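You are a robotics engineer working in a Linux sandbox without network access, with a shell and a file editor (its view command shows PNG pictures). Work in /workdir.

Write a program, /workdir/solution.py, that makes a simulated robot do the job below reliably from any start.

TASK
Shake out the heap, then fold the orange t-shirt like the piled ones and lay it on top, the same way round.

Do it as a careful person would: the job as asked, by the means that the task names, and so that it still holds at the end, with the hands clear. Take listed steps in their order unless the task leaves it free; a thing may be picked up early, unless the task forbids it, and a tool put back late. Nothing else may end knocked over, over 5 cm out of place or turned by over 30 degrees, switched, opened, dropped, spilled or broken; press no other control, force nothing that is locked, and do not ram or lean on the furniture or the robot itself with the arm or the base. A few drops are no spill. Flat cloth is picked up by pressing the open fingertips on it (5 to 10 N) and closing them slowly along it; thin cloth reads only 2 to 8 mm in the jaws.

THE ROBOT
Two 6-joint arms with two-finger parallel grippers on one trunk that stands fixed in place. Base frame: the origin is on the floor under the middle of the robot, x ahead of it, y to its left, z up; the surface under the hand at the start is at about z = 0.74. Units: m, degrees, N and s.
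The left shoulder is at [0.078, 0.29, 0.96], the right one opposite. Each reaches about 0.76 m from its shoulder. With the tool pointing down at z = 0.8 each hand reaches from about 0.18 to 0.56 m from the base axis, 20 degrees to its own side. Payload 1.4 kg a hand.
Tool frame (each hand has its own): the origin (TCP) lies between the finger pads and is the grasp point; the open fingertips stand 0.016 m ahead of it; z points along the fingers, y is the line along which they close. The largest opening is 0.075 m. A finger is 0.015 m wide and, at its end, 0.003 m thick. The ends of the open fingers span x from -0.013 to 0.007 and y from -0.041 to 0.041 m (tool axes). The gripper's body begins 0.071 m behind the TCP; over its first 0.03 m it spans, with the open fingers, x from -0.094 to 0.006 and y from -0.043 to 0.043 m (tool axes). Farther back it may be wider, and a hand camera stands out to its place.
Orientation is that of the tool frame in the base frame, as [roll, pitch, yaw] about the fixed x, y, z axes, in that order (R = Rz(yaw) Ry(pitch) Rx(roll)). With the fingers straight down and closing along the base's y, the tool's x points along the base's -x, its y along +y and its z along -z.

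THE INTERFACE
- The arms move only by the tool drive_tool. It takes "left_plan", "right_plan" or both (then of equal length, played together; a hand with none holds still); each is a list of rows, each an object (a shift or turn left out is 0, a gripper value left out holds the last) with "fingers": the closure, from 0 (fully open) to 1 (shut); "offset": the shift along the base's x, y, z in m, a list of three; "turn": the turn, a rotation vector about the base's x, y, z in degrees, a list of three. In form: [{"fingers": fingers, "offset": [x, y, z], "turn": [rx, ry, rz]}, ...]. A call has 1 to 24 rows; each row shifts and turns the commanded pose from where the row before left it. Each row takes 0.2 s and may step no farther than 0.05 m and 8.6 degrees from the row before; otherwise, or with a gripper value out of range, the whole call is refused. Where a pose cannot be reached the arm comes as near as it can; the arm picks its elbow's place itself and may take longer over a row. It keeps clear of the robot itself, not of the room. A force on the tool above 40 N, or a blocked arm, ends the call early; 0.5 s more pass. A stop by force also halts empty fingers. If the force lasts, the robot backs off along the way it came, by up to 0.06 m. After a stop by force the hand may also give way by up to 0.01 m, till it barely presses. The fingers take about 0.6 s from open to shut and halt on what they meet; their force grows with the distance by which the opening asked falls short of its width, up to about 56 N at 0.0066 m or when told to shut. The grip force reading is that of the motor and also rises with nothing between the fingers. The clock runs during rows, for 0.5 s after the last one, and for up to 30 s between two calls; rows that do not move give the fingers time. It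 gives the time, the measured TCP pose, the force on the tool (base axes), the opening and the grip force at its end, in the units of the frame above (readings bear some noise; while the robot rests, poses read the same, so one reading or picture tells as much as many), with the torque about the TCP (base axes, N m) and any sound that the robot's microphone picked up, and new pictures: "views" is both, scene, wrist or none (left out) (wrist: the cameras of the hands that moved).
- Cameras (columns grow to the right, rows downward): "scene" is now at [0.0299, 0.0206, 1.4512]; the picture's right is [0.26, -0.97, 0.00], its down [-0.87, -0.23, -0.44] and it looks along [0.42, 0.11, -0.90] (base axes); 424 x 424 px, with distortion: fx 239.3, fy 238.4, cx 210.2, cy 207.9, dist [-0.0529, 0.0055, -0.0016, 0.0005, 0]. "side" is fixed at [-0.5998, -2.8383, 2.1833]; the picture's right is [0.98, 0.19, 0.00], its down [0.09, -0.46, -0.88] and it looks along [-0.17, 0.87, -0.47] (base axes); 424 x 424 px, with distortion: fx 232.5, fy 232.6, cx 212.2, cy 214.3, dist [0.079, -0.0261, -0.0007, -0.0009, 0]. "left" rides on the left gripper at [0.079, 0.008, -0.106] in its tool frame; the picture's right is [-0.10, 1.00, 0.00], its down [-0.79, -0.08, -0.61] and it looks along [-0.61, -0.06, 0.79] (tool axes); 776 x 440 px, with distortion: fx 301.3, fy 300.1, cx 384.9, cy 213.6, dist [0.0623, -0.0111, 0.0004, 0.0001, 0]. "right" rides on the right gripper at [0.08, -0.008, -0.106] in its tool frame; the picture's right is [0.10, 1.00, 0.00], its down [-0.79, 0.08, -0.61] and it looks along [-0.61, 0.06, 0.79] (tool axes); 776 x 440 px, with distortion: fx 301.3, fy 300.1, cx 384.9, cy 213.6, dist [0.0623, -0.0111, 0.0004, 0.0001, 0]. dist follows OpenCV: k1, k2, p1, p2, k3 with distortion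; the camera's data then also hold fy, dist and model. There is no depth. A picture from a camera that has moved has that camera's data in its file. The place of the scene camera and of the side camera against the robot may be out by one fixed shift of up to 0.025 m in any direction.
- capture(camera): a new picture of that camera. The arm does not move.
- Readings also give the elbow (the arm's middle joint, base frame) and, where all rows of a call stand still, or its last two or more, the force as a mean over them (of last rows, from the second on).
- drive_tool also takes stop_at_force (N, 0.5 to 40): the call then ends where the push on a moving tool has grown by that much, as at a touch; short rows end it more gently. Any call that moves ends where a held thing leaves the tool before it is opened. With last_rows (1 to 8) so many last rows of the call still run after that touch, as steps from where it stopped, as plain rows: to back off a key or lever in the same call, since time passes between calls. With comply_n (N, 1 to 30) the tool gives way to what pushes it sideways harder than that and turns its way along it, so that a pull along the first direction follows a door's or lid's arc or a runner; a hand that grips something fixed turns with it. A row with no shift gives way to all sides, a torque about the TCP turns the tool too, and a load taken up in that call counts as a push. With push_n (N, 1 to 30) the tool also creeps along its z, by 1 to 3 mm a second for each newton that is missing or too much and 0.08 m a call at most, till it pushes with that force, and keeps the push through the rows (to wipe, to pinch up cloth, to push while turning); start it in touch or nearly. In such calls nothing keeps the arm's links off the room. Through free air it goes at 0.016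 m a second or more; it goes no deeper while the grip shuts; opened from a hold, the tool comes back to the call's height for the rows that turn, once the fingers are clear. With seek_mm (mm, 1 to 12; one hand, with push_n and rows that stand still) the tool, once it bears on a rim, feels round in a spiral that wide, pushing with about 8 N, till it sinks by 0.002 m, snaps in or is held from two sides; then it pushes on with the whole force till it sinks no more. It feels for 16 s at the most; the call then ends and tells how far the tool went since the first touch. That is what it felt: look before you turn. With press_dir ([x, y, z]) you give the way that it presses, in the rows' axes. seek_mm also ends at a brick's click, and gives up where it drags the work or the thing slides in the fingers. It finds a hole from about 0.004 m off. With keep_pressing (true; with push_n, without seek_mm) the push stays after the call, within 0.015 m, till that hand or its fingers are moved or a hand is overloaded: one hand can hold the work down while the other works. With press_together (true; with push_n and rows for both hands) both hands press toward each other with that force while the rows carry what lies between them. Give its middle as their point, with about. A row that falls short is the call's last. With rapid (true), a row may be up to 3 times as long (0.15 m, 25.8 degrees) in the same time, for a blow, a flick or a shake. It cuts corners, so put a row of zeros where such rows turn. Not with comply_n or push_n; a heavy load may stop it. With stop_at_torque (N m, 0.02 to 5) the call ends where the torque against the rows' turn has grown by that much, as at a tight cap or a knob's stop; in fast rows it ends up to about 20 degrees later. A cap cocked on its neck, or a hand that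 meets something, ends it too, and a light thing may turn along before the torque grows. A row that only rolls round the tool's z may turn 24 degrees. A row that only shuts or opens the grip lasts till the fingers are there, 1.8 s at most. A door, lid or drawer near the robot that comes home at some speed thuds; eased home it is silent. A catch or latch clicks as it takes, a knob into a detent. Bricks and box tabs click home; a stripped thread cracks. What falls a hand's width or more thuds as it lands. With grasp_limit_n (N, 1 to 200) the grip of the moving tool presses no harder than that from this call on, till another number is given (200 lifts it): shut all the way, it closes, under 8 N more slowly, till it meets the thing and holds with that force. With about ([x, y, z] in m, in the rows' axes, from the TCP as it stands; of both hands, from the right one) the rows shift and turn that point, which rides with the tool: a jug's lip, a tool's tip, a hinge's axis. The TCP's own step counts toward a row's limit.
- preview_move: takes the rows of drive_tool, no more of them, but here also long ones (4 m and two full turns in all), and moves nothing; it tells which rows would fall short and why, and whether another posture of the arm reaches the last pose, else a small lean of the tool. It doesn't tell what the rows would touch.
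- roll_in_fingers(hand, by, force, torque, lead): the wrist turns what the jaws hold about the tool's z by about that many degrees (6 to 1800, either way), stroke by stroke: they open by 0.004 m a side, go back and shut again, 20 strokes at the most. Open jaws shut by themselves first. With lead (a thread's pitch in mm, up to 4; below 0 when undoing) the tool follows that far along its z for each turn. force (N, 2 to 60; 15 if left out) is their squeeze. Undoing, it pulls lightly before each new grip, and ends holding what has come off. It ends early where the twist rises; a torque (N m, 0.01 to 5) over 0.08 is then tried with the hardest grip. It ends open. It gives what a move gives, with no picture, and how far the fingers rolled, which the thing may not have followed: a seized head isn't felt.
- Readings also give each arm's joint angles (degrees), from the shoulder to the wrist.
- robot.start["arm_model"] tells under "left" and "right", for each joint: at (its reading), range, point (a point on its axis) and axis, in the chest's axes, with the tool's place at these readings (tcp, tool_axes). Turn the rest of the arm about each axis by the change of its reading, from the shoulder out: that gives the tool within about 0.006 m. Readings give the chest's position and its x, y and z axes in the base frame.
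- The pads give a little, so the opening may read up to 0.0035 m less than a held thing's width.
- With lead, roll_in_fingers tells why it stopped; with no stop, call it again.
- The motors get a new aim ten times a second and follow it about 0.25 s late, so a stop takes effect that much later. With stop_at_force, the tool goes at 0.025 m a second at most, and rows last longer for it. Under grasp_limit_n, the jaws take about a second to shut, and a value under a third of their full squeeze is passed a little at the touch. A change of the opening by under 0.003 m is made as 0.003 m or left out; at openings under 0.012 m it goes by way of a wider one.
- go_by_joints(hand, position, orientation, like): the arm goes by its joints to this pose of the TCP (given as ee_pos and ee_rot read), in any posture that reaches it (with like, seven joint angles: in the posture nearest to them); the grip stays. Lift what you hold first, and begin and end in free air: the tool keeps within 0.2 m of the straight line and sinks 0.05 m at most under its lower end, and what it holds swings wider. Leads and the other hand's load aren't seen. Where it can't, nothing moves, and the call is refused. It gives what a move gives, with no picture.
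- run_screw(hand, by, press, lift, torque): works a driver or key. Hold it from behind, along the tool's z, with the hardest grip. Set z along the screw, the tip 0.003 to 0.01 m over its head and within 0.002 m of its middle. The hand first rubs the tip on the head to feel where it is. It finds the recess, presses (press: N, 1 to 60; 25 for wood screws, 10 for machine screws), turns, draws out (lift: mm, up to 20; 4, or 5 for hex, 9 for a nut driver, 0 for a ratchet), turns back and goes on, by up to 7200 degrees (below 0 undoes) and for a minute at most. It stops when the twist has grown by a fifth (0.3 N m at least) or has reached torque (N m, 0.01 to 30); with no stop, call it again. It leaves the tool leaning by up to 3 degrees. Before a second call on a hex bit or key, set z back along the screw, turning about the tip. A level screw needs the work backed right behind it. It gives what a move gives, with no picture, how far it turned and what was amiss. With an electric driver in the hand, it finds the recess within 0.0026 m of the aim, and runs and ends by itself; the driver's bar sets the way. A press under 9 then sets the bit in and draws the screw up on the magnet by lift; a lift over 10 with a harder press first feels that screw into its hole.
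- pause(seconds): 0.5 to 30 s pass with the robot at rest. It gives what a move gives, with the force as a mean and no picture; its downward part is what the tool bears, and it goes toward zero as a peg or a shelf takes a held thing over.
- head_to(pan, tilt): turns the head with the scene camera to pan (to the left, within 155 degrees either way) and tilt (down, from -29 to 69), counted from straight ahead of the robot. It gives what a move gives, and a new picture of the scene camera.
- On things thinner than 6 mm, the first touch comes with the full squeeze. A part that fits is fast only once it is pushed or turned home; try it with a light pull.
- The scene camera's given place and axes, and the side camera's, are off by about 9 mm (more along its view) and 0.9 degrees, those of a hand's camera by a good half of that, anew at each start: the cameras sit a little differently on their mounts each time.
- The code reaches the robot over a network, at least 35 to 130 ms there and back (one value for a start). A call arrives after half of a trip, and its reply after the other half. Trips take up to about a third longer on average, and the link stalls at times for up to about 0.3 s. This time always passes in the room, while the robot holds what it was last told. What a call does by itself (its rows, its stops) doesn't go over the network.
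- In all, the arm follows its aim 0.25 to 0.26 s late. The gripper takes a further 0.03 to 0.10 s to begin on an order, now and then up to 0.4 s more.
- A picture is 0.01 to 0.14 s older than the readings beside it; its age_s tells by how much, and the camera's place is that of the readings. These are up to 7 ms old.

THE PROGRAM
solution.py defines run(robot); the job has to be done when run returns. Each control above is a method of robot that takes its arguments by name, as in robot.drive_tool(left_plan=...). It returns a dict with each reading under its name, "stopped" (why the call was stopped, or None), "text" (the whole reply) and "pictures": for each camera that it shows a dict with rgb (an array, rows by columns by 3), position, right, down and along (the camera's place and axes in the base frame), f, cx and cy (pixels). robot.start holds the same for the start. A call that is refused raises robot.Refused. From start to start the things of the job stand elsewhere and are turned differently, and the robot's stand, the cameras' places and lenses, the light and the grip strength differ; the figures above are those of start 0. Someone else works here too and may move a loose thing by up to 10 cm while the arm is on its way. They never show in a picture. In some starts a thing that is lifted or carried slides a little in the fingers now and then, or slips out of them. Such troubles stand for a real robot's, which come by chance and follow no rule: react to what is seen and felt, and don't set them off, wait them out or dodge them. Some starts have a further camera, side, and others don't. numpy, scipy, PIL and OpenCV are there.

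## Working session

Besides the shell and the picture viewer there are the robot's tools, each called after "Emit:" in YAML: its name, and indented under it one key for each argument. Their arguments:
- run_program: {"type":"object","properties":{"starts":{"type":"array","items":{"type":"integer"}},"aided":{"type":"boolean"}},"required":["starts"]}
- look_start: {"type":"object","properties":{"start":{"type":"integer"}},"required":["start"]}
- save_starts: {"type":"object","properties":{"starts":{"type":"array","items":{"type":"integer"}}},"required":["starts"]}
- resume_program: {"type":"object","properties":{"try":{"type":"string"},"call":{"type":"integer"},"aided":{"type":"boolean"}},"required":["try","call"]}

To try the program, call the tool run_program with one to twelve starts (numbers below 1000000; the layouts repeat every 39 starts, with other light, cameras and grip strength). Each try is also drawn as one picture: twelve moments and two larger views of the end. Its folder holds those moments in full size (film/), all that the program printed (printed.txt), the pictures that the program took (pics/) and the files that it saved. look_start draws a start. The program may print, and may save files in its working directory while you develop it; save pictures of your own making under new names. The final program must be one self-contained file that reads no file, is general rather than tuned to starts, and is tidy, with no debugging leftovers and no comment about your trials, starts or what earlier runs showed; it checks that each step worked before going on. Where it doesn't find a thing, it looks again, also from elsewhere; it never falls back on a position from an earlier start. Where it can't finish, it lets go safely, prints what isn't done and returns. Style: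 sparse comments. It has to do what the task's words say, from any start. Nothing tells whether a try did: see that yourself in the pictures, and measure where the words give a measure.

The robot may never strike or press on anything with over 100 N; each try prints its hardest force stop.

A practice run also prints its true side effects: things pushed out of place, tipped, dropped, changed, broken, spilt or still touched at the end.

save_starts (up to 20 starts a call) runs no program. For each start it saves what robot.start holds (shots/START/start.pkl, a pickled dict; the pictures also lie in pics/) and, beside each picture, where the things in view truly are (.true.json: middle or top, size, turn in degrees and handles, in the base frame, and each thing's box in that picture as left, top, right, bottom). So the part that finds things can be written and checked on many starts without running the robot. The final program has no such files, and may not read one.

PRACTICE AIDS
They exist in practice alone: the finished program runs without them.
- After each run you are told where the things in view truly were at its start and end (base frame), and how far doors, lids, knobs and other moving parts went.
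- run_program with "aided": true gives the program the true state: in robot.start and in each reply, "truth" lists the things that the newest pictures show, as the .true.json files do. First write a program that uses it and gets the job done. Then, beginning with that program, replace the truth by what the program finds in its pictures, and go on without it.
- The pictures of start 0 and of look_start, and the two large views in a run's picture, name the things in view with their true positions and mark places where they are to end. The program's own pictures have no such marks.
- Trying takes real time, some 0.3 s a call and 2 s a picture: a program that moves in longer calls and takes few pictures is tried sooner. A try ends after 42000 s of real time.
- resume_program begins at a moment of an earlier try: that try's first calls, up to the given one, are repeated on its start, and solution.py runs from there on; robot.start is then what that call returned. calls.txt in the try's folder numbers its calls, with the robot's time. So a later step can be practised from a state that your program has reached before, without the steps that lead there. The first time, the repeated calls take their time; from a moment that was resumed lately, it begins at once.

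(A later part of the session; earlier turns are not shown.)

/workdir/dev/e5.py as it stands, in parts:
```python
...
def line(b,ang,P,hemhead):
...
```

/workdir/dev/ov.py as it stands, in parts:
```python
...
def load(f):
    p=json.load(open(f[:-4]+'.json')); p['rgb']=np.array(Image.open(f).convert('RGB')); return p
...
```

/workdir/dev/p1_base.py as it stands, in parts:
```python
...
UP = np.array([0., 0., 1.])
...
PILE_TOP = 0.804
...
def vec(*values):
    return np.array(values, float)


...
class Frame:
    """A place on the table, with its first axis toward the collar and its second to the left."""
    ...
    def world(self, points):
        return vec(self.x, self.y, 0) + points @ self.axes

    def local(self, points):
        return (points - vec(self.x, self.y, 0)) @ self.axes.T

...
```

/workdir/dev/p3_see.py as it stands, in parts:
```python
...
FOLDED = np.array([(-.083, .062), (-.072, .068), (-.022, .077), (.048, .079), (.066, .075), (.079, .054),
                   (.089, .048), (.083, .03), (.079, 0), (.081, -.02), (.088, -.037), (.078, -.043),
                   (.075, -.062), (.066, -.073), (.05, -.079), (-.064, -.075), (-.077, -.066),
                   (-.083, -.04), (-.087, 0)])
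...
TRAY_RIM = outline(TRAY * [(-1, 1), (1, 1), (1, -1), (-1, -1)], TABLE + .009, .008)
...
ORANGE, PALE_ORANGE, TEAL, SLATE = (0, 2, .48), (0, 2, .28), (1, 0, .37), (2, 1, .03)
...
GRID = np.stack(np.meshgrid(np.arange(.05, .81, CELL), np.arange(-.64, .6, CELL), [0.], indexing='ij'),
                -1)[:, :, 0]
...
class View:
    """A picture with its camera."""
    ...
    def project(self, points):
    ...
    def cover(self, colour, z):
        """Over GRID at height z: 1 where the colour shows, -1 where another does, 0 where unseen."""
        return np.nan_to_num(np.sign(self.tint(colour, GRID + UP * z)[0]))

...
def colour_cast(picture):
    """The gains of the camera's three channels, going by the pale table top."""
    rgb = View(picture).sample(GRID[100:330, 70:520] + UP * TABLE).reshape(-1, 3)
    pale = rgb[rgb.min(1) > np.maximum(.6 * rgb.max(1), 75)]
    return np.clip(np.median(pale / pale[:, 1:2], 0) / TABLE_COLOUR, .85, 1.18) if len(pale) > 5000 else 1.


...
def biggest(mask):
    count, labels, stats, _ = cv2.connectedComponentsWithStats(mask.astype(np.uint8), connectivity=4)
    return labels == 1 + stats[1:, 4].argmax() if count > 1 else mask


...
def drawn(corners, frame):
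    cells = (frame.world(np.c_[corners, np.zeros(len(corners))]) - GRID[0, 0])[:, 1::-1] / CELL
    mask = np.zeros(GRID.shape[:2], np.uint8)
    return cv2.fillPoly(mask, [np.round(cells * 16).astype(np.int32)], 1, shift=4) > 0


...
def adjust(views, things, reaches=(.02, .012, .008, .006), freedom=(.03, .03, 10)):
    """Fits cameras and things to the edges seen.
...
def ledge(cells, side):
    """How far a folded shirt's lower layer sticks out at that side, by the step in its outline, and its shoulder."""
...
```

Emit:
run_program:
  starts: [699,700,701,702,703,704,705,706,707,708,709,710]
  aided: false

```text
start 699: the program ran to its end; ended at 308 s after 123 calls; force stops 0; side effects: none; picture: runs/117_start699/film.png
truly, at the start (base frame, m): orange baby t-shirt middle [0.428, 0.245, 0.742], its own corners (two of the hem, then the upper outer ends) [[0.261, 0.398, 0.742], [0.233, 0.13, 0.744], [0.494, 0.028, 0.743], [0.537, 0.444, 0.743]], the middle of its top edge [0.588, 0.228, 0.742], 100% lying open; folded teal t-shirt middle [0.412, -0.208, 0.794], turned -59.0 degrees; folded blue t-shirt middle [0.413, -0.206, 0.774], turned -59.0 degrees; folded cream t-shirt middle [0.412, -0.21, 0.754], turned -60.0 degrees; clothes tray middle [0.412, -0.207, 0.746], turned -59.0 degrees
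truly, at the end (base frame, m): orange baby t-shirt middle [0.399, -0.199, 0.818], its own corners (two of the hem, then the upper outer ends) [[0.439, -0.136, 0.813], [0.477, -0.194, 0.809], [0.419, -0.166, 0.826], [0.395, -0.186, 0.81]], the middle of its top edge [0.47, -0.165, 0.806], 28% lying open

start 700: the program ran to its end; ended at 272 s after 114 calls; force stops 0; side effects: none; picture: runs/117_start700/film.png
truly, at the start (base frame, m): orange baby t-shirt middle [0.427, 0.211, 0.742], its own corners (two of the hem, then the upper outer ends) [[0.247, 0.348, 0.742], [0.244, 0.079, 0.744], [0.513, 0.001, 0.743], [0.518, 0.419, 0.743]], the middle of its top edge [0.588, 0.209, 0.742], 100% lying open; folded teal t-shirt middle [0.434, -0.241, 0.794], turned -88.0 degrees; folded blue t-shirt middle [0.439, -0.238, 0.774], turned -87.0 degrees; folded cream t-shirt middle [0.436, -0.242, 0.754], turned -88.0 degrees; clothes tray middle [0.435, -0.241, 0.746], turned -88.0 degrees
truly, at the end (base frame, m): orange baby t-shirt middle [0.421, -0.235, 0.817], its own corners (two of the hem, then the upper outer ends) [[0.472, -0.208, 0.808], [0.482, -0.236, 0.808], [0.443, -0.22, 0.822], [0.445, -0.212, 0.813]], the middle of its top edge [0.517, -0.223, 0.806], 29% lying open

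start 701: the program ran to its end; ended at 265 s after 109 calls; force stops 0; side effects: none; picture: runs/117_start701/film.png
truly, at the start (base frame, m): orange baby t-shirt middle [0.462, 0.041, 0.742], its own corners (two of the hem, then the upper outer ends) [[0.275, 0.17, 0.742], [0.284, -0.099, 0.744], [0.556, -0.165, 0.743], [0.543, 0.253, 0.743]], the middle of its top edge [0.622, 0.046, 0.742], 100% lying open; folded teal t-shirt middle [0.375, -0.368, 0.794], turned -89.0 degrees; folded blue t-shirt middle [0.379, -0.366, 0.774], turned -89.0 degrees; folded cream t-shirt middle [0.376, -0.37, 0.754], turned -90.0 degrees; clothes tray middle [0.376, -0.367, 0.746], turned -89.0 degrees
truly, at the end (base frame, m): orange baby t-shirt middle [0.37, -0.361, 0.817], its own corners (two of the hem, then the upper outer ends) [[0.428, -0.344, 0.817], [0.413, -0.414, 0.811], [0.413, -0.365, 0.813], [0.394, -0.356, 0.812]], the middle of its top edge [0.466, -0.351, 0.801], 30% lying open; folded teal t-shirt middle [0.374, -0.368, 0.794], turned -89.0 degrees; folded blue t-shirt middle [0.379, -0.366, 0.774], turned -89.0 degrees; folded cream t-shirt middle [0.375, -0.37, 0.754], turned -90.0 degrees; clothes tray middle [0.376, -0.367, 0.746], turned -89.0 degrees

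start 702: the program ran to its end; ended at 265 s after 108 calls; force stops 0; side effects: none; picture: runs/117_start702/film.png
truly, at the start (base frame, m): orange baby t-shirt middle [0.484, 0.076, 0.742], its own corners (two of the hem, then the upper outer ends) [[0.283, 0.18, 0.742], [0.325, -0.085, 0.744], [0.602, -0.117, 0.743], [0.538, 0.296, 0.743]], the middle of its top edge [0.643, 0.1, 0.742], 100% lying open; folded teal t-shirt middle [0.426, -0.403, 0.794], turned -96.0 degrees; folded blue t-shirt middle [0.429, -0.406, 0.774], turned -96.0 degrees; folded cream t-shirt middle [0.426, -0.41, 0.754], turned -97.0 degrees; clothes tray middle [0.428, -0.403, 0.746], turned -96.0 degrees
truly, at the end (base frame, m): orange baby t-shirt middle [0.426, -0.4, 0.819], its own corners (two of the hem, then the upper outer ends) [[0.477, -0.347, 0.807], [0.474, -0.46, 0.812], [0.46, -0.383, 0.82], [0.451, -0.385, 0.811]], the middle of its top edge [0.52, -0.416, 0.795], 31% lying open; folded teal t-shirt middle [0.426, -0.403, 0.794], turned -96.0 degrees; folded blue t-shirt middle [0.429, -0.406, 0.774], turned -96.0 degrees; folded cream t-shirt middle [0.426, -0.41, 0.754], turned -97.0 degrees; clothes tray middle [0.428, -0.403, 0.746], turned -96.0 degrees

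start 703: the program ran to its end; ended at 274 s after 112 calls; force stops 0; side effects: none; picture: runs/117_start703/film.png
truly, at the start (base frame, m): orange baby t-shirt middle [0.498, 0.038, 0.742], its own corners (two of the hem, then the upper outer ends) [[0.31, 0.165, 0.742], [0.321, -0.104, 0.744], [0.594, -0.167, 0.743], [0.576, 0.251, 0.743]], the middle of its top edge [0.658, 0.045, 0.742], 100% lying open; folded teal t-shirt middle [0.431, -0.394, 0.794], turned -63.0 degrees; folded blue t-shirt middle [0.433, -0.39, 0.774], turned -63.0 degrees; folded cream t-shirt middle [0.432, -0.393, 0.754], turned -64.0 degrees; clothes tray middle [0.432, -0.393, 0.746], turned -63.0 degrees
truly, at the end (base frame, m): orange baby t-shirt middle [0.429, -0.395, 0.818], its own corners (two of the hem, then the upper outer ends) [[0.462, -0.325, 0.82], [0.481, -0.399, 0.809], [0.456, -0.354, 0.816], [0.451, -0.38, 0.812]], the middle of its top edge [0.521, -0.367, 0.797], 31% lying open; folded teal t-shirt middle [0.431, -0.394, 0.794], turned -63.0 degrees; folded blue t-shirt middle [0.433, -0.39, 0.774], turned -63.0 degrees; folded cream t-shirt middle [0.432, -0.393, 0.754], turned -64.0 degrees; clothes tray middle [0.432, -0.393, 0.746], turned -63.0 degrees

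start 704: the program ran to its end; ended at 267 s after 112 calls; force stops 0; side effects: none; picture: runs/117_start704/film.png
truly, at the start (base frame, m): orange baby t-shirt middle [0.504, 0.199, 0.742], its own corners (two of the hem, then the upper outer ends) [[0.307, 0.31, 0.742], [0.341, 0.043, 0.744], [0.617, 0.002, 0.743], [0.566, 0.417, 0.743]], the middle of its top edge [0.664, 0.219, 0.742], 100% lying open; folded teal t-shirt middle [0.42, -0.261, 0.794], turned -70.0 degrees; folded blue t-shirt middle [0.422, -0.254, 0.774], turned -70.0 degrees; folded cream t-shirt middle [0.421, -0.258, 0.754], turned -71.0 degrees; clothes tray middle [0.42, -0.26, 0.746], turned -70.0 degrees; pizza box right side middle [0.484, 0.252, 0.571], turned to 0.0 degrees (shut 90.0, open 0.0)
truly, at the end (base frame, m): orange baby t-shirt middle [0.426, -0.256, 0.817], its own corners (two of the hem, then the upper outer ends) [[0.464, -0.191, 0.82], [0.489, -0.263, 0.807], [0.454, -0.235, 0.814], [0.427, -0.223, 0.809]], the middle of its top edge [0.512, -0.243, 0.793], 29% lying open; folded teal t-shirt middle [0.42, -0.261, 0.794], turned -70.0 degrees
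truly, parts that move: pizza box right side turns from 90 (shut) to 0 (open) degrees: 0 at the start, 0 to 0 on the way, 0 at the end

start 705: the program ran to its end; ended at 305 s after 125 calls; force stops 0; side effects: none; picture: runs/117_start705/film.png
truly, at the start (base frame, m): orange baby t-shirt middle [0.412, 0.135, 0.742], its own corners (two of the hem, then the upper outer ends) [[0.251, 0.295, 0.742], [0.212, 0.029, 0.744], [0.468, -0.084, 0.743], [0.528, 0.33, 0.743]], the middle of its top edge [0.571, 0.112, 0.742], 100% lying open; folded teal t-shirt middle [0.327, -0.293, 0.794], turned -93.0 degrees; folded blue t-shirt middle [0.33, -0.294, 0.774], turned -92.0 degrees; folded cream t-shirt middle [0.327, -0.298, 0.754], turned -93.0 degrees; clothes tray middle [0.328, -0.293, 0.746], turned -93.0 degrees
truly, at the end (base frame, m): orange baby t-shirt middle [0.321, -0.295, 0.819], its own corners (two of the hem, then the upper outer ends) [[0.389, -0.319, 0.812], [0.373, -0.305, 0.808], [0.333, -0.28, 0.829], [0.324, -0.269, 0.814]], the middle of its top edge [0.416, -0.302, 0.804], 27% lying open; folded teal t-shirt middle [0.327, -0.293, 0.794], turned -93.0 degrees; folded blue t-shirt middle [0.33, -0.294, 0.774], turned -92.0 degrees; folded cream t-shirt middle [0.327, -0.298, 0.754], turned -93.0 degrees; clothes tray middle [0.328, -0.293, 0.746], turned -93.0 degrees

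start 706: the program ran to its end; ended at 282 s after 113 calls; force stops 0; side effects: none; picture: runs/117_start706/film.png
truly, at the start (base frame, m): orange baby t-shirt middle [0.443, 0.145, 0.742], its own corners (two of the hem, then the upper outer ends) [[0.223, 0.199, 0.742], [0.327, -0.049, 0.744], [0.604, -0.015, 0.743], [0.444, 0.371, 0.743]], the middle of its top edge [0.592, 0.206, 0.742], 100% lying open; folded teal t-shirt middle [0.42, -0.256, 0.794], turned -77.0 degrees; folded blue t-shirt middle [0.424, -0.249, 0.774], turned -77.0 degrees; folded cream t-shirt middle [0.422, -0.252, 0.754], turned -78.0 degrees; clothes tray middle [0.421, -0.255, 0.746], turned -77.0 degrees
truly, at the end (base frame, m): orange baby t-shirt middle [0.425, -0.257, 0.818], its own corners (two of the hem, then the upper outer ends) [[0.482, -0.206, 0.815], [0.513, -0.3, 0.806], [0.454, -0.236, 0.829], [0.412, -0.242, 0.811]], the middle of its top edge [0.507, -0.234, 0.803], 29% lying open

start 707: the program ran to its end; ended at 283 s after 118 calls; force stops 0; side effects: none; picture: runs/117_start707/film.png
truly, at the start (base frame, m): orange baby t-shirt middle [0.421, 0.04, 0.742], its own corners (two of the hem, then the upper outer ends) [[0.236, 0.171, 0.742], [0.241, -0.098, 0.744], [0.512, -0.167, 0.743], [0.504, 0.251, 0.743]], the middle of its top edge [0.581, 0.043, 0.742], 100% lying open; folded teal t-shirt middle [0.394, -0.364, 0.794], turned -112.0 degrees; folded blue t-shirt middle [0.396, -0.371, 0.774], turned -112.0 degrees; folded cream t-shirt middle [0.392, -0.372, 0.754], turned -113.0 degrees; clothes tray middle [0.395, -0.364, 0.746], turned -112.0 degrees
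truly, at the end (base frame, m): orange baby t-shirt middle [0.393, -0.365, 0.819], its own corners (two of the hem, then the upper outer ends) [[0.453, -0.368, 0.81], [0.439, -0.431, 0.813], [0.431, -0.353, 0.828], [0.403, -0.376, 0.809]], the middle of its top edge [0.474, -0.4, 0.804], 28% lying open; folded teal t-shirt middle [0.394, -0.364, 0.794], turned -112.0 degrees; folded blue t-shirt middle [0.396, -0.371, 0.774], turned -112.0 degrees; folded cream t-shirt middle [0.392, -0.372, 0.754], turned -113.0 degrees; clothes tray middle [0.395, -0.364, 0.746], turned -112.0 degrees

start 708: the program ran to its end; ended at 336 s after 134 calls; force stops 0; side effects: none; picture: runs/117_start708/film.png
truly, at the start (base frame, m): orange baby t-shirt middle [0.439, 0.16, 0.742], its own corners (two of the hem, then the upper outer ends) [[0.285, 0.325, 0.742], [0.236, 0.06, 0.744], [0.488, -0.062, 0.743], [0.563, 0.349, 0.743]], the middle of its top edge [0.598, 0.131, 0.742], 100% lying open; folded teal t-shirt middle [0.344, -0.264, 0.794], turned -90.0 degrees; folded blue t-shirt middle [0.348, -0.263, 0.774], turned -90.0 degrees; folded cream t-shirt middle [0.344, -0.267, 0.754], turned -91.0 degrees; clothes tray middle [0.345, -0.263, 0.746], turned -90.0 degrees
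truly, at the end (base frame, m): orange baby t-shirt middle [0.331, -0.265, 0.819], its own corners (two of the hem, then the upper outer ends) [[0.388, -0.236, 0.808], [0.399, -0.308, 0.814], [0.326, -0.252, 0.826], [0.34, -0.259, 0.81]], the middle of its top edge [0.425, -0.26, 0.806], 28% lying open; folded teal t-shirt middle [0.343, -0.268, 0.794], turned -91.0 degrees; folded blue t-shirt middle [0.347, -0.267, 0.774], turned -91.0 degrees; folded cream t-shirt middle [0.344, -0.27, 0.754], turned -92.0 degrees; clothes tray middle [0.345, -0.264, 0.746], turned -91.0 degrees

start 709: the program ran to its end; ended at 294 s after 118 calls; force stops 0; side effects: none; picture: runs/117_start709/film.png
truly, at the start (base frame, m): orange baby t-shirt middle [0.445, 0.087, 0.742], its own corners (two of the hem, then the upper outer ends) [[0.227, 0.146, 0.742], [0.325, -0.104, 0.744], [0.603, -0.075, 0.743], [0.45, 0.314, 0.743]], the middle of its top edge [0.595, 0.147, 0.742], 100% lying open; folded teal t-shirt middle [0.385, -0.342, 0.794], turned -74.0 degrees; folded blue t-shirt middle [0.389, -0.335, 0.774], turned -74.0 degrees; folded cream t-shirt middle [0.387, -0.338, 0.754], turned -75.0 degrees; clothes tray middle [0.386, -0.341, 0.746], turned -74.0 degrees
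truly, at the end (base frame, m): orange baby t-shirt middle [0.384, -0.339, 0.819], its own corners (two of the hem, then the upper outer ends) [[0.441, -0.287, 0.812], [0.439, -0.34, 0.815], [0.425, -0.31, 0.821], [0.381, -0.337, 0.819]], the middle of its top edge [0.47, -0.311, 0.803], 28% lying open; folded teal t-shirt middle [0.385, -0.342, 0.794], turned -74.0 degrees; folded blue t-shirt middle [0.389, -0.335, 0.774], turned -74.0 degrees; folded cream t-shirt middle [0.387, -0.339, 0.754], turned -75.0 degrees; clothes tray middle [0.386, -0.341, 0.746], turned -74.0 degrees

start 710: the program ran to its end; ended at 285 s after 115 calls; force stops 0; side effects: none; picture: runs/117_start710/film.png
truly, at the start (base frame, m): orange baby t-shirt middle [0.479, 0.204, 0.742], its own corners (two of the hem, then the upper outer ends) [[0.283, 0.315, 0.742], [0.315, 0.048, 0.744], [0.592, 0.007, 0.743], [0.541, 0.422, 0.743]], the middle of its top edge [0.639, 0.223, 0.742], 100% lying open; folded teal t-shirt middle [0.404, -0.201, 0.794], turned -96.0 degrees; folded blue t-shirt middle [0.407, -0.205, 0.774], turned -96.0 degrees; folded cream t-shirt middle [0.404, -0.208, 0.754], turned -97.0 degrees; clothes tray middle [0.405, -0.201, 0.746], turned -96.0 degrees
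truly, at the end (base frame, m): orange baby t-shirt middle [0.396, -0.211, 0.818], its own corners (two of the hem, then the upper outer ends) [[0.459, -0.178, 0.81], [0.443, -0.238, 0.81], [0.429, -0.206, 0.819], [0.45, -0.22, 0.805]], the middle of its top edge [0.494, -0.217, 0.801], 31% lying open
```

```bash
cd /workdir && ls runs | tail -15 && cat dev/tk2.py && cat dev/fin.py && diff solution.py dev/final_117.py && echo same
```

```text
114_start698
115_start686
116_start695
117_start699
117_start700
117_start701
117_start702
117_start703
117_start704
117_start705
117_start706
117_start707
117_start708
117_start709
117_start710
# tk2.py files : rectified views from above, with the ledges
import sys,glob,json
exec(open('/workdir/dev/ov.py').read().split("def bare")[0])
P = {686: (.300, -.250, 10), 690: (.390, -.317, 1), 693: (.285, -.333, 3), 695: (.355, -.397, 9), 698: (.402, -.178, 7)}
T=[]
for d in sys.argv[1:]:
  for f in sorted(glob.glob(d+'/pics/*_right.png'))[1:]:
    p=Frame(*P[int(d[-3:])]); q=load(f); v=View(q,colour_cast(q)); n=390; r=.13
    if v.position[2]<1.05: continue
    v=adjust([(v,v.position+p.axes[0]*.08-UP*.12,vec(.006,.006,.003,3,3,3))],[(SLATE,TRAY_RIM,p)],(.03,.02,.012,.008,.006),0)[0][0]
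    cells=p.local(GRID[biggest((v.cover(PALE_ORANGE,PILE_TOP+.008)>0)&drawn(1.6*FOLDED,p))])
    a,b=np.meshgrid(np.linspace(r,-r,n),np.linspace(r,-r,n),indexing='ij')
    im=cv2.remap(q['rgb'],v.project(p.world(np.dstack([a,b,0*a+.812]))).astype(np.float32),None,cv2.INTER_CUBIC)
    cv2.putText(im,d[-12:]+' %s'%[round(ledge(cells,s)[0]*1e3) for s in (1,-1)],(4,20),0,.6,(255,255,0),2); cv2.line(im,(10,380),(10+int(.015/.26*n),380),(255,255,0),3); T.append(im)
while len(T)%4: T.append(T[0]*0)
Image.fromarray(np.vstack([np.hstack(T[i:i+4]) for i in range(0,len(T),4)])).save('/workdir/m.png')
# fin.py run starts... : end views of final-build runs
import sys,glob,json
exec(''.join(open('/workdir/dev/'+f).read() for f in ('p1_base.py','p2_arm.py','p3_see.py','p4_job.py')))
from PIL import Image
def load(f):
    p=json.load(open(f[:-4]+'.json')); p['rgb']=np.array(Image.open(f).convert('RGB')); return p
run=sys.argv[1]; tiles=[]
for s in sys.argv[2:]:
    d=f'/workdir/runs/{run}_start{s}'
    fs=sorted(glob.glob(d+'/pics/*_scene.png'))
    last=load(fs[-1]); v=View(last); v.rgb=last['rgb'].astype(np.float32)
    pile=None
    for f in fs[1:-2][::-1]:
        p=load(f)
        if np.allclose(p['along'],last['along'],atol=.01):
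            w=View(p,colour_cast(last)); q=find_pile(w)
            if q and overlap(biggest(w.cover(TEAL,PILE_TOP-.01)>0),drawn(FOLDED,q))>.88: pile=q; break
    if pile is None: pile=find_pile(View(load(fs[2])))
    w=View(last,colour_cast(last)); m=binary_fill_holes(island((w.cover(ORANGE,PILE_TOP+.006)>0)&(w.cover(ORANGE,PILE_TOP+.016)>0))); c=pile.local(GRID[m])[:,:2]*1e3
    lo,hi=np.percentile(c,[.2,99.8],axis=0); st=find_star(w,pile); rect=cv2.minAreaRect(c.astype(np.float32))
    print('%4s beyond near %3.0f far %3.0f right %3.0f left %3.0f | size %3.0f x %3.0f (176 x 158) fill %.2f turn %3.0f star %s'%(s,-87-lo[0],hi[0]-89,-79-lo[1],hi[1]-79,*(hi-lo),m.sum()*4/np.prod(hi-lo),(rect[2]+45)%90-45,None if st is None else (st*1e3).round()),open(d+'/printed.txt').read().replace('\n','; '))
    n=320; r=.13
    a,b=np.meshgrid(np.linspace(r,-r,n),np.linspace(r,-r,n),indexing='ij')
    px=v.project(pile.world(np.dstack([a,b,0*a+.815]))).astype(np.float32)
    im=np.clip(cv2.remap(v.rgb,px,None,cv2.INTER_CUBIC),0,255).astype(np.uint8)
    cv2.polylines(im,[np.round((r-FOLDED[:,::-1])/(2*r)*(n-1)).astype(np.int32)],True,(0,255,255),1)
    t=im; cv2.putText(t,s,(4,20),0,.7,(255,255,0),2); tiles.append(t)
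while len(tiles)%4: tiles.append(tiles[0]*0)
Image.fromarray(np.vstack([np.hstack(tiles[i:i+4]) for i in range(0,len(tiles),4)])).save('/workdir/m.png')
same
```

```bash
cd /workdir && cat > dev/tk3.py <<'EOF'
import sys,glob,json
exec(open('/workdir/dev/ov.py').read().split("def bare")[0])
P = {699:(.412,-.208,31), 700:(.434,-.241,2), 701:(.375,-.368,1), 702:(.426,-.403,-6), 703:(.431,-.394,27), 704:(.42,-.261,20), 705:(.327,-.293,-3), 706:(.42,-.256,13), 707:(.394,-.364,-22), 708:(.344,-.264,0), 709:(.385,-.342,16), 710:(.404,-.201,-6)}
T=[]
for d in sys.argv[1:]:
  for f in sorted(glob.glob(d+'/pics/*_right.png'))[-1:]:
    p=Frame(*P[int(d[-3:])]); q=load(f); v=View(q,colour_cast(q)); n=390; r=.13
    if v.position[2]<1.05: continue
    v=adjust([(v,v.position+p.axes[0]*.08-UP*.12,vec(.006,.006,.003,3,3,3))],[(SLATE,TRAY_RIM,p)],(.03,.02,.012,.008,.006),0)[0][0]
    cells=p.local(GRID[biggest((v.cover(PALE_ORANGE,PILE_TOP+.008)>0)&drawn(1.6*FOLDED,p))])
    lo,hi=np.percentile(cells[:,:2]*1e3,[.2,99.8],axis=0)
    print(d[-3:],lo.round(),hi.round(),(hi-lo).round(),[round(ledge(cells,s)[0]*1e3) for s in (1,-1)])
    a,b=np.meshgrid(np.linspace(r,-r,n),np.linspace(r,-r,n),indexing='ij')
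    im=cv2.remap(q['rgb'],v.project(p.world(np.dstack([a,b,0*a+.812]))).astype(np.float32),None,cv2.INTER_CUBIC)
    cv2.putText(im,d[-12:]+' %s'%[round(ledge(cells,s)[0]*1e3) for s in (1,-1)],(4,20),0,.6,(255,255,0),2); cv2.line(im,(10,380),(10+int(.015/.26*n),380),(255,255,0),3); T.append(im)
while len(T)%4: T.append(T[0]*0)
Image.fromarray(np.vstack([np.hstack(T[i:i+4]) for i in range(0,len(T),4)])).save('/workdir/m2.png')
EOF
python3 dev/tk3.py runs/117_start*; python3 dev/fin.py 117 699 700 701 702 703 704 705 706 707 708 709 710
```

```text
699 [-68. -76.] [85. 94.] [153. 170.] [2, 0]
700 [-80. -71.] [89. 92.] [169. 164.] [0, 1]
701 [-80. -77.] [94. 93.] [174. 171.] [0, 2]
702 [-75. -84.] [90. 86.] [166. 170.] [0, 0]
703 [-81. -91.] [88. 80.] [169. 172.] [1, 0]
704 [-64. -90.] [96. 85.] [161. 175.] [8, 0]
705 [-62. -84.] [89. 72.] [151. 156.] [1, 0]
706 [-69. -87.] [101.  81.] [170. 168.] [0, 1]
707 [-69. -84.] [89. 81.] [158. 164.] [0, 0]
708 [-68. -78.] [84. 84.] [152. 162.] [0, 2]
709 [-74. -85.] [91. 82.] [165. 167.] [0, 0]
710 [-84. -93.] [70. 82.] [153. 175.] [0, 0]
 699 beyond near  -2 far  -5 right  -6 left   6 | size 169 x 158 (176 x 158) fill 0.91 turn  -2 star [-38.  19.] 
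 700 beyond near   8 far  -3 right  -5 left  16 | size 181 x 169 (176 x 158) fill 0.84 turn   6 star [-32.   6.] 
 701 beyond near   0 far   1 right  -3 left  18 | size 177 x 173 (176 x 158) fill 0.87 turn   2 star [-22.  13.] 
 702 beyond near  -7 far   0 right   2 left   8 | size 169 x 169 (176 x 158) fill 0.90 turn  -0 star [-12.  -4.] 
 703 beyond near  -0 far  -2 right   8 left   0 | size 173 x 166 (176 x 158) fill 0.93 turn  -0 star [-21.  -8.] 
 704 beyond near -11 far   2 right  -2 left   4 | size 167 x 160 (176 x 158) fill 0.87 turn  -4 star [-14.  -3.] 
 705 beyond near  -3 far  -2 right  -1 left  -6 | size 172 x 150 (176 x 158) fill 0.90 turn  -0 star [-24.  -2.] 
 706 beyond near -11 far   1 right   7 left  -2 | size 165 x 162 (176 x 158) fill 0.92 turn   2 star [-22.   2.] 
 707 beyond near  -8 far   7 right   7 left  -6 | size 174 x 159 (176 x 158) fill 0.89 turn  -4 star [-17.   0.] 
 708 beyond near   6 far  -4 right  -5 left   6 | size 178 x 158 (176 x 158) fill 0.93 turn   3 star [-26.  -2.] 
 709 beyond near  -5 far   0 right   4 left   5 | size 171 x 168 (176 x 158) fill 0.86 turn  -1 star [-22.   3.] 
 710 beyond near   1 far  -8 right   9 left   6 | size 169 x 173 (176 x 158) fill 0.88 turn   3 star [-23.  -9.] 
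```

View /workdir/m2.png

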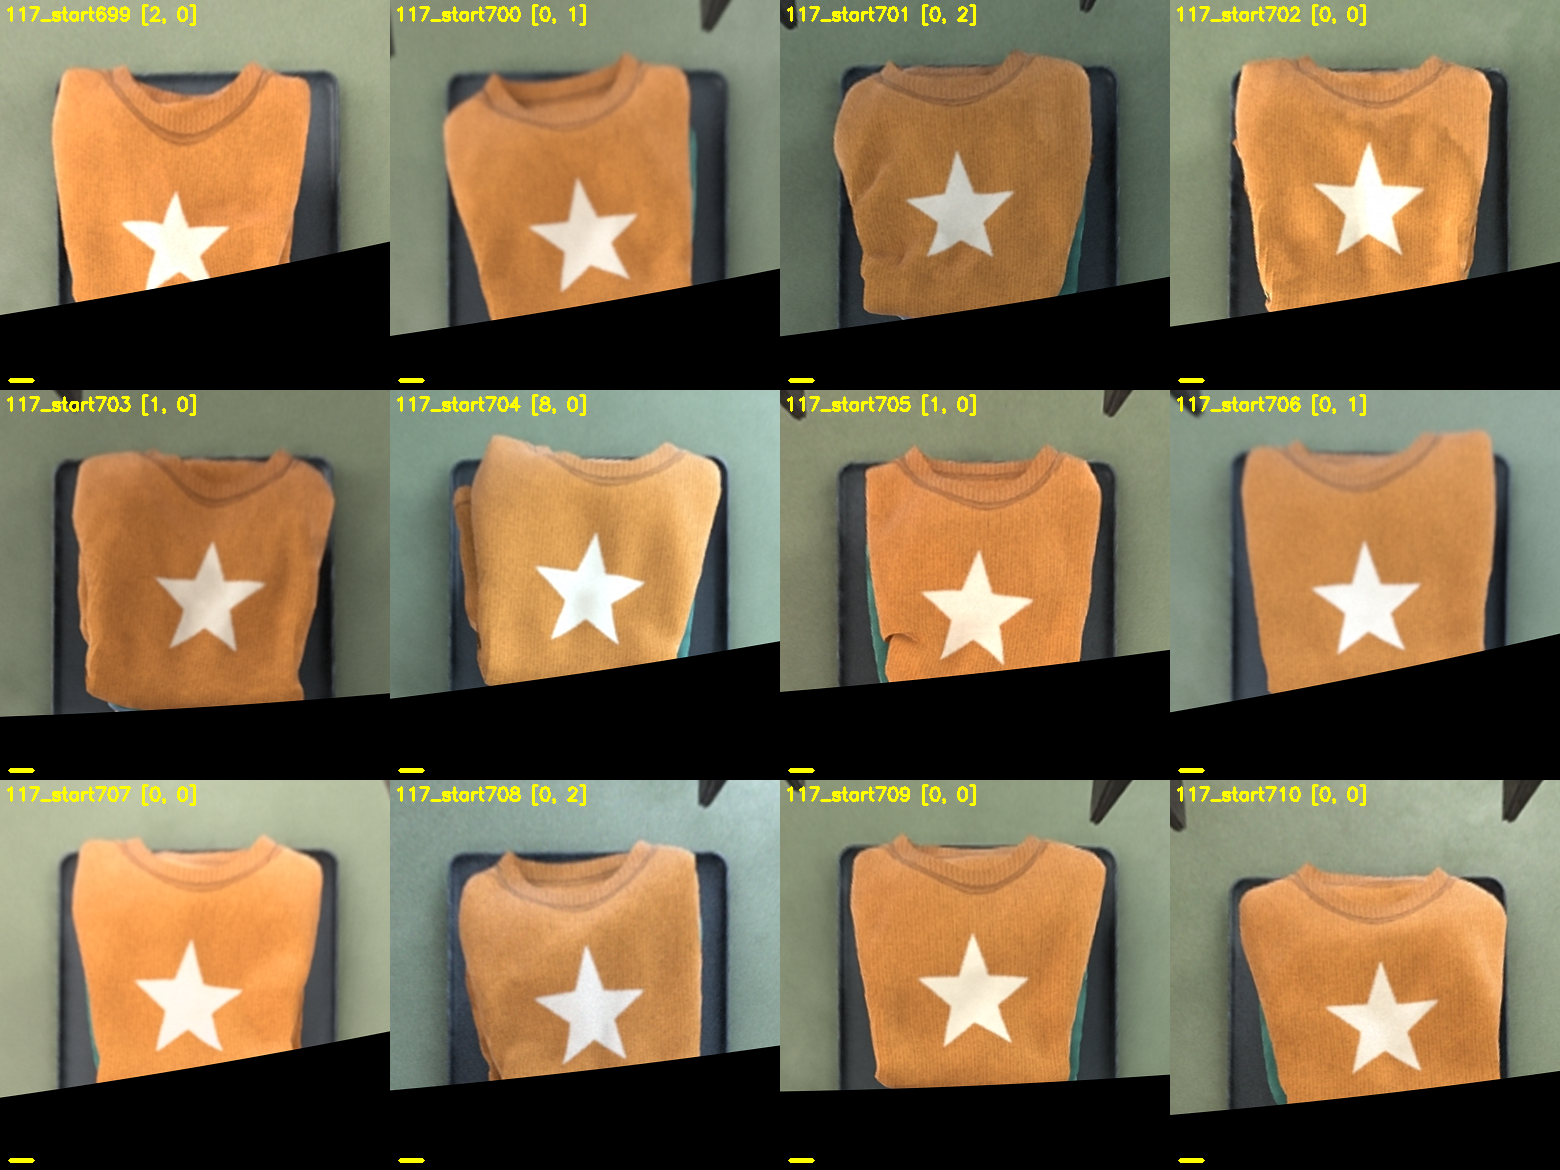

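View /workdir/m.png

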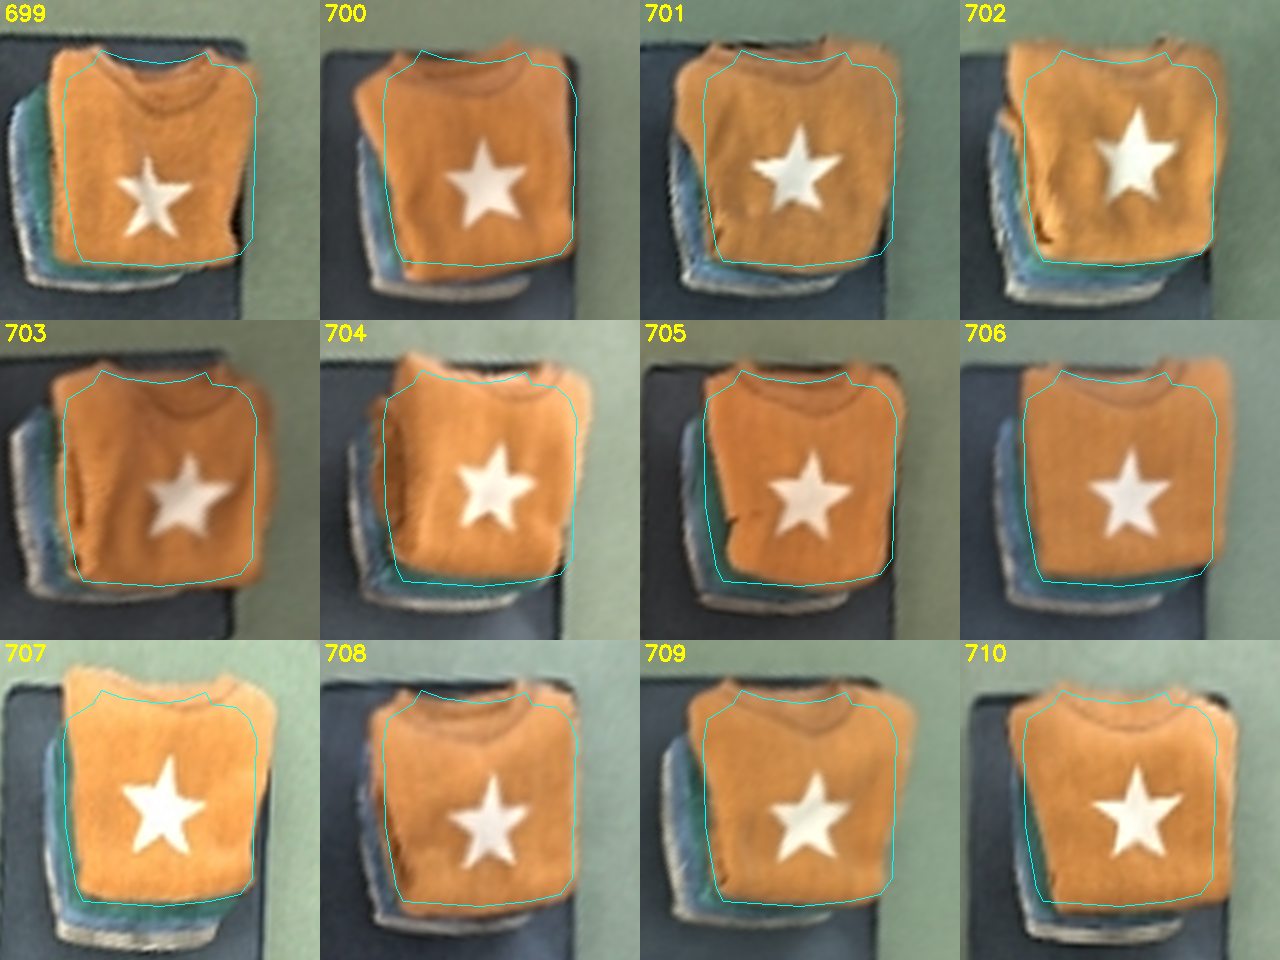

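```bash
cd /workdir && ls runs/117_start704 runs/117_start704/film && python3 -c "
from PIL import Image
import glob
for f in sorted(glob.glob('runs/117_start704/film/*'))[-3:]+glob.glob('runs/117_start704/*.png')+glob.glob('runs/117_start704/*.jpg'): print(f,Image.open(f).size)
"; wc -l solution.py; tail -3 runs/117_start704/calls.txt
```

```text
runs/117_start704:
calls.txt
film
film.png
pics
printed.txt
solution.py

runs/117_start704/film:
00_0s.png
01_18s.png
02_42s.png
03_61s.png
04_79s.png
05_95s.png
06_116s.png
07_136s.png
08_159s.png
09_189s.png
10_233s.png
11_267s.png
runs/117_start704/film/09_189s.png (640, 400)
runs/117_start704/film/10_233s.png (640, 400)
runs/117_start704/film/11_267s.png (640, 400)
runs/117_start704/film.png (1280, 1000)
1408 solution.py
110 264.0 s drive_tool
111 266.5 s drive_tool
112 266.5 s capture
```

```bash
cd /workdir && python3 -c "
from PIL import Image
import numpy as np
for name,ss in (('m.png',(700,701,702)),('m2.png',(704,706,707))):
    T=[np.array(Image.open(f'runs/117_start{s}/film.png').convert('RGB'))[600:] for s in ss]
    Image.fromarray(np.vstack(T)).save(name)
"
```

```text
(no output)
```

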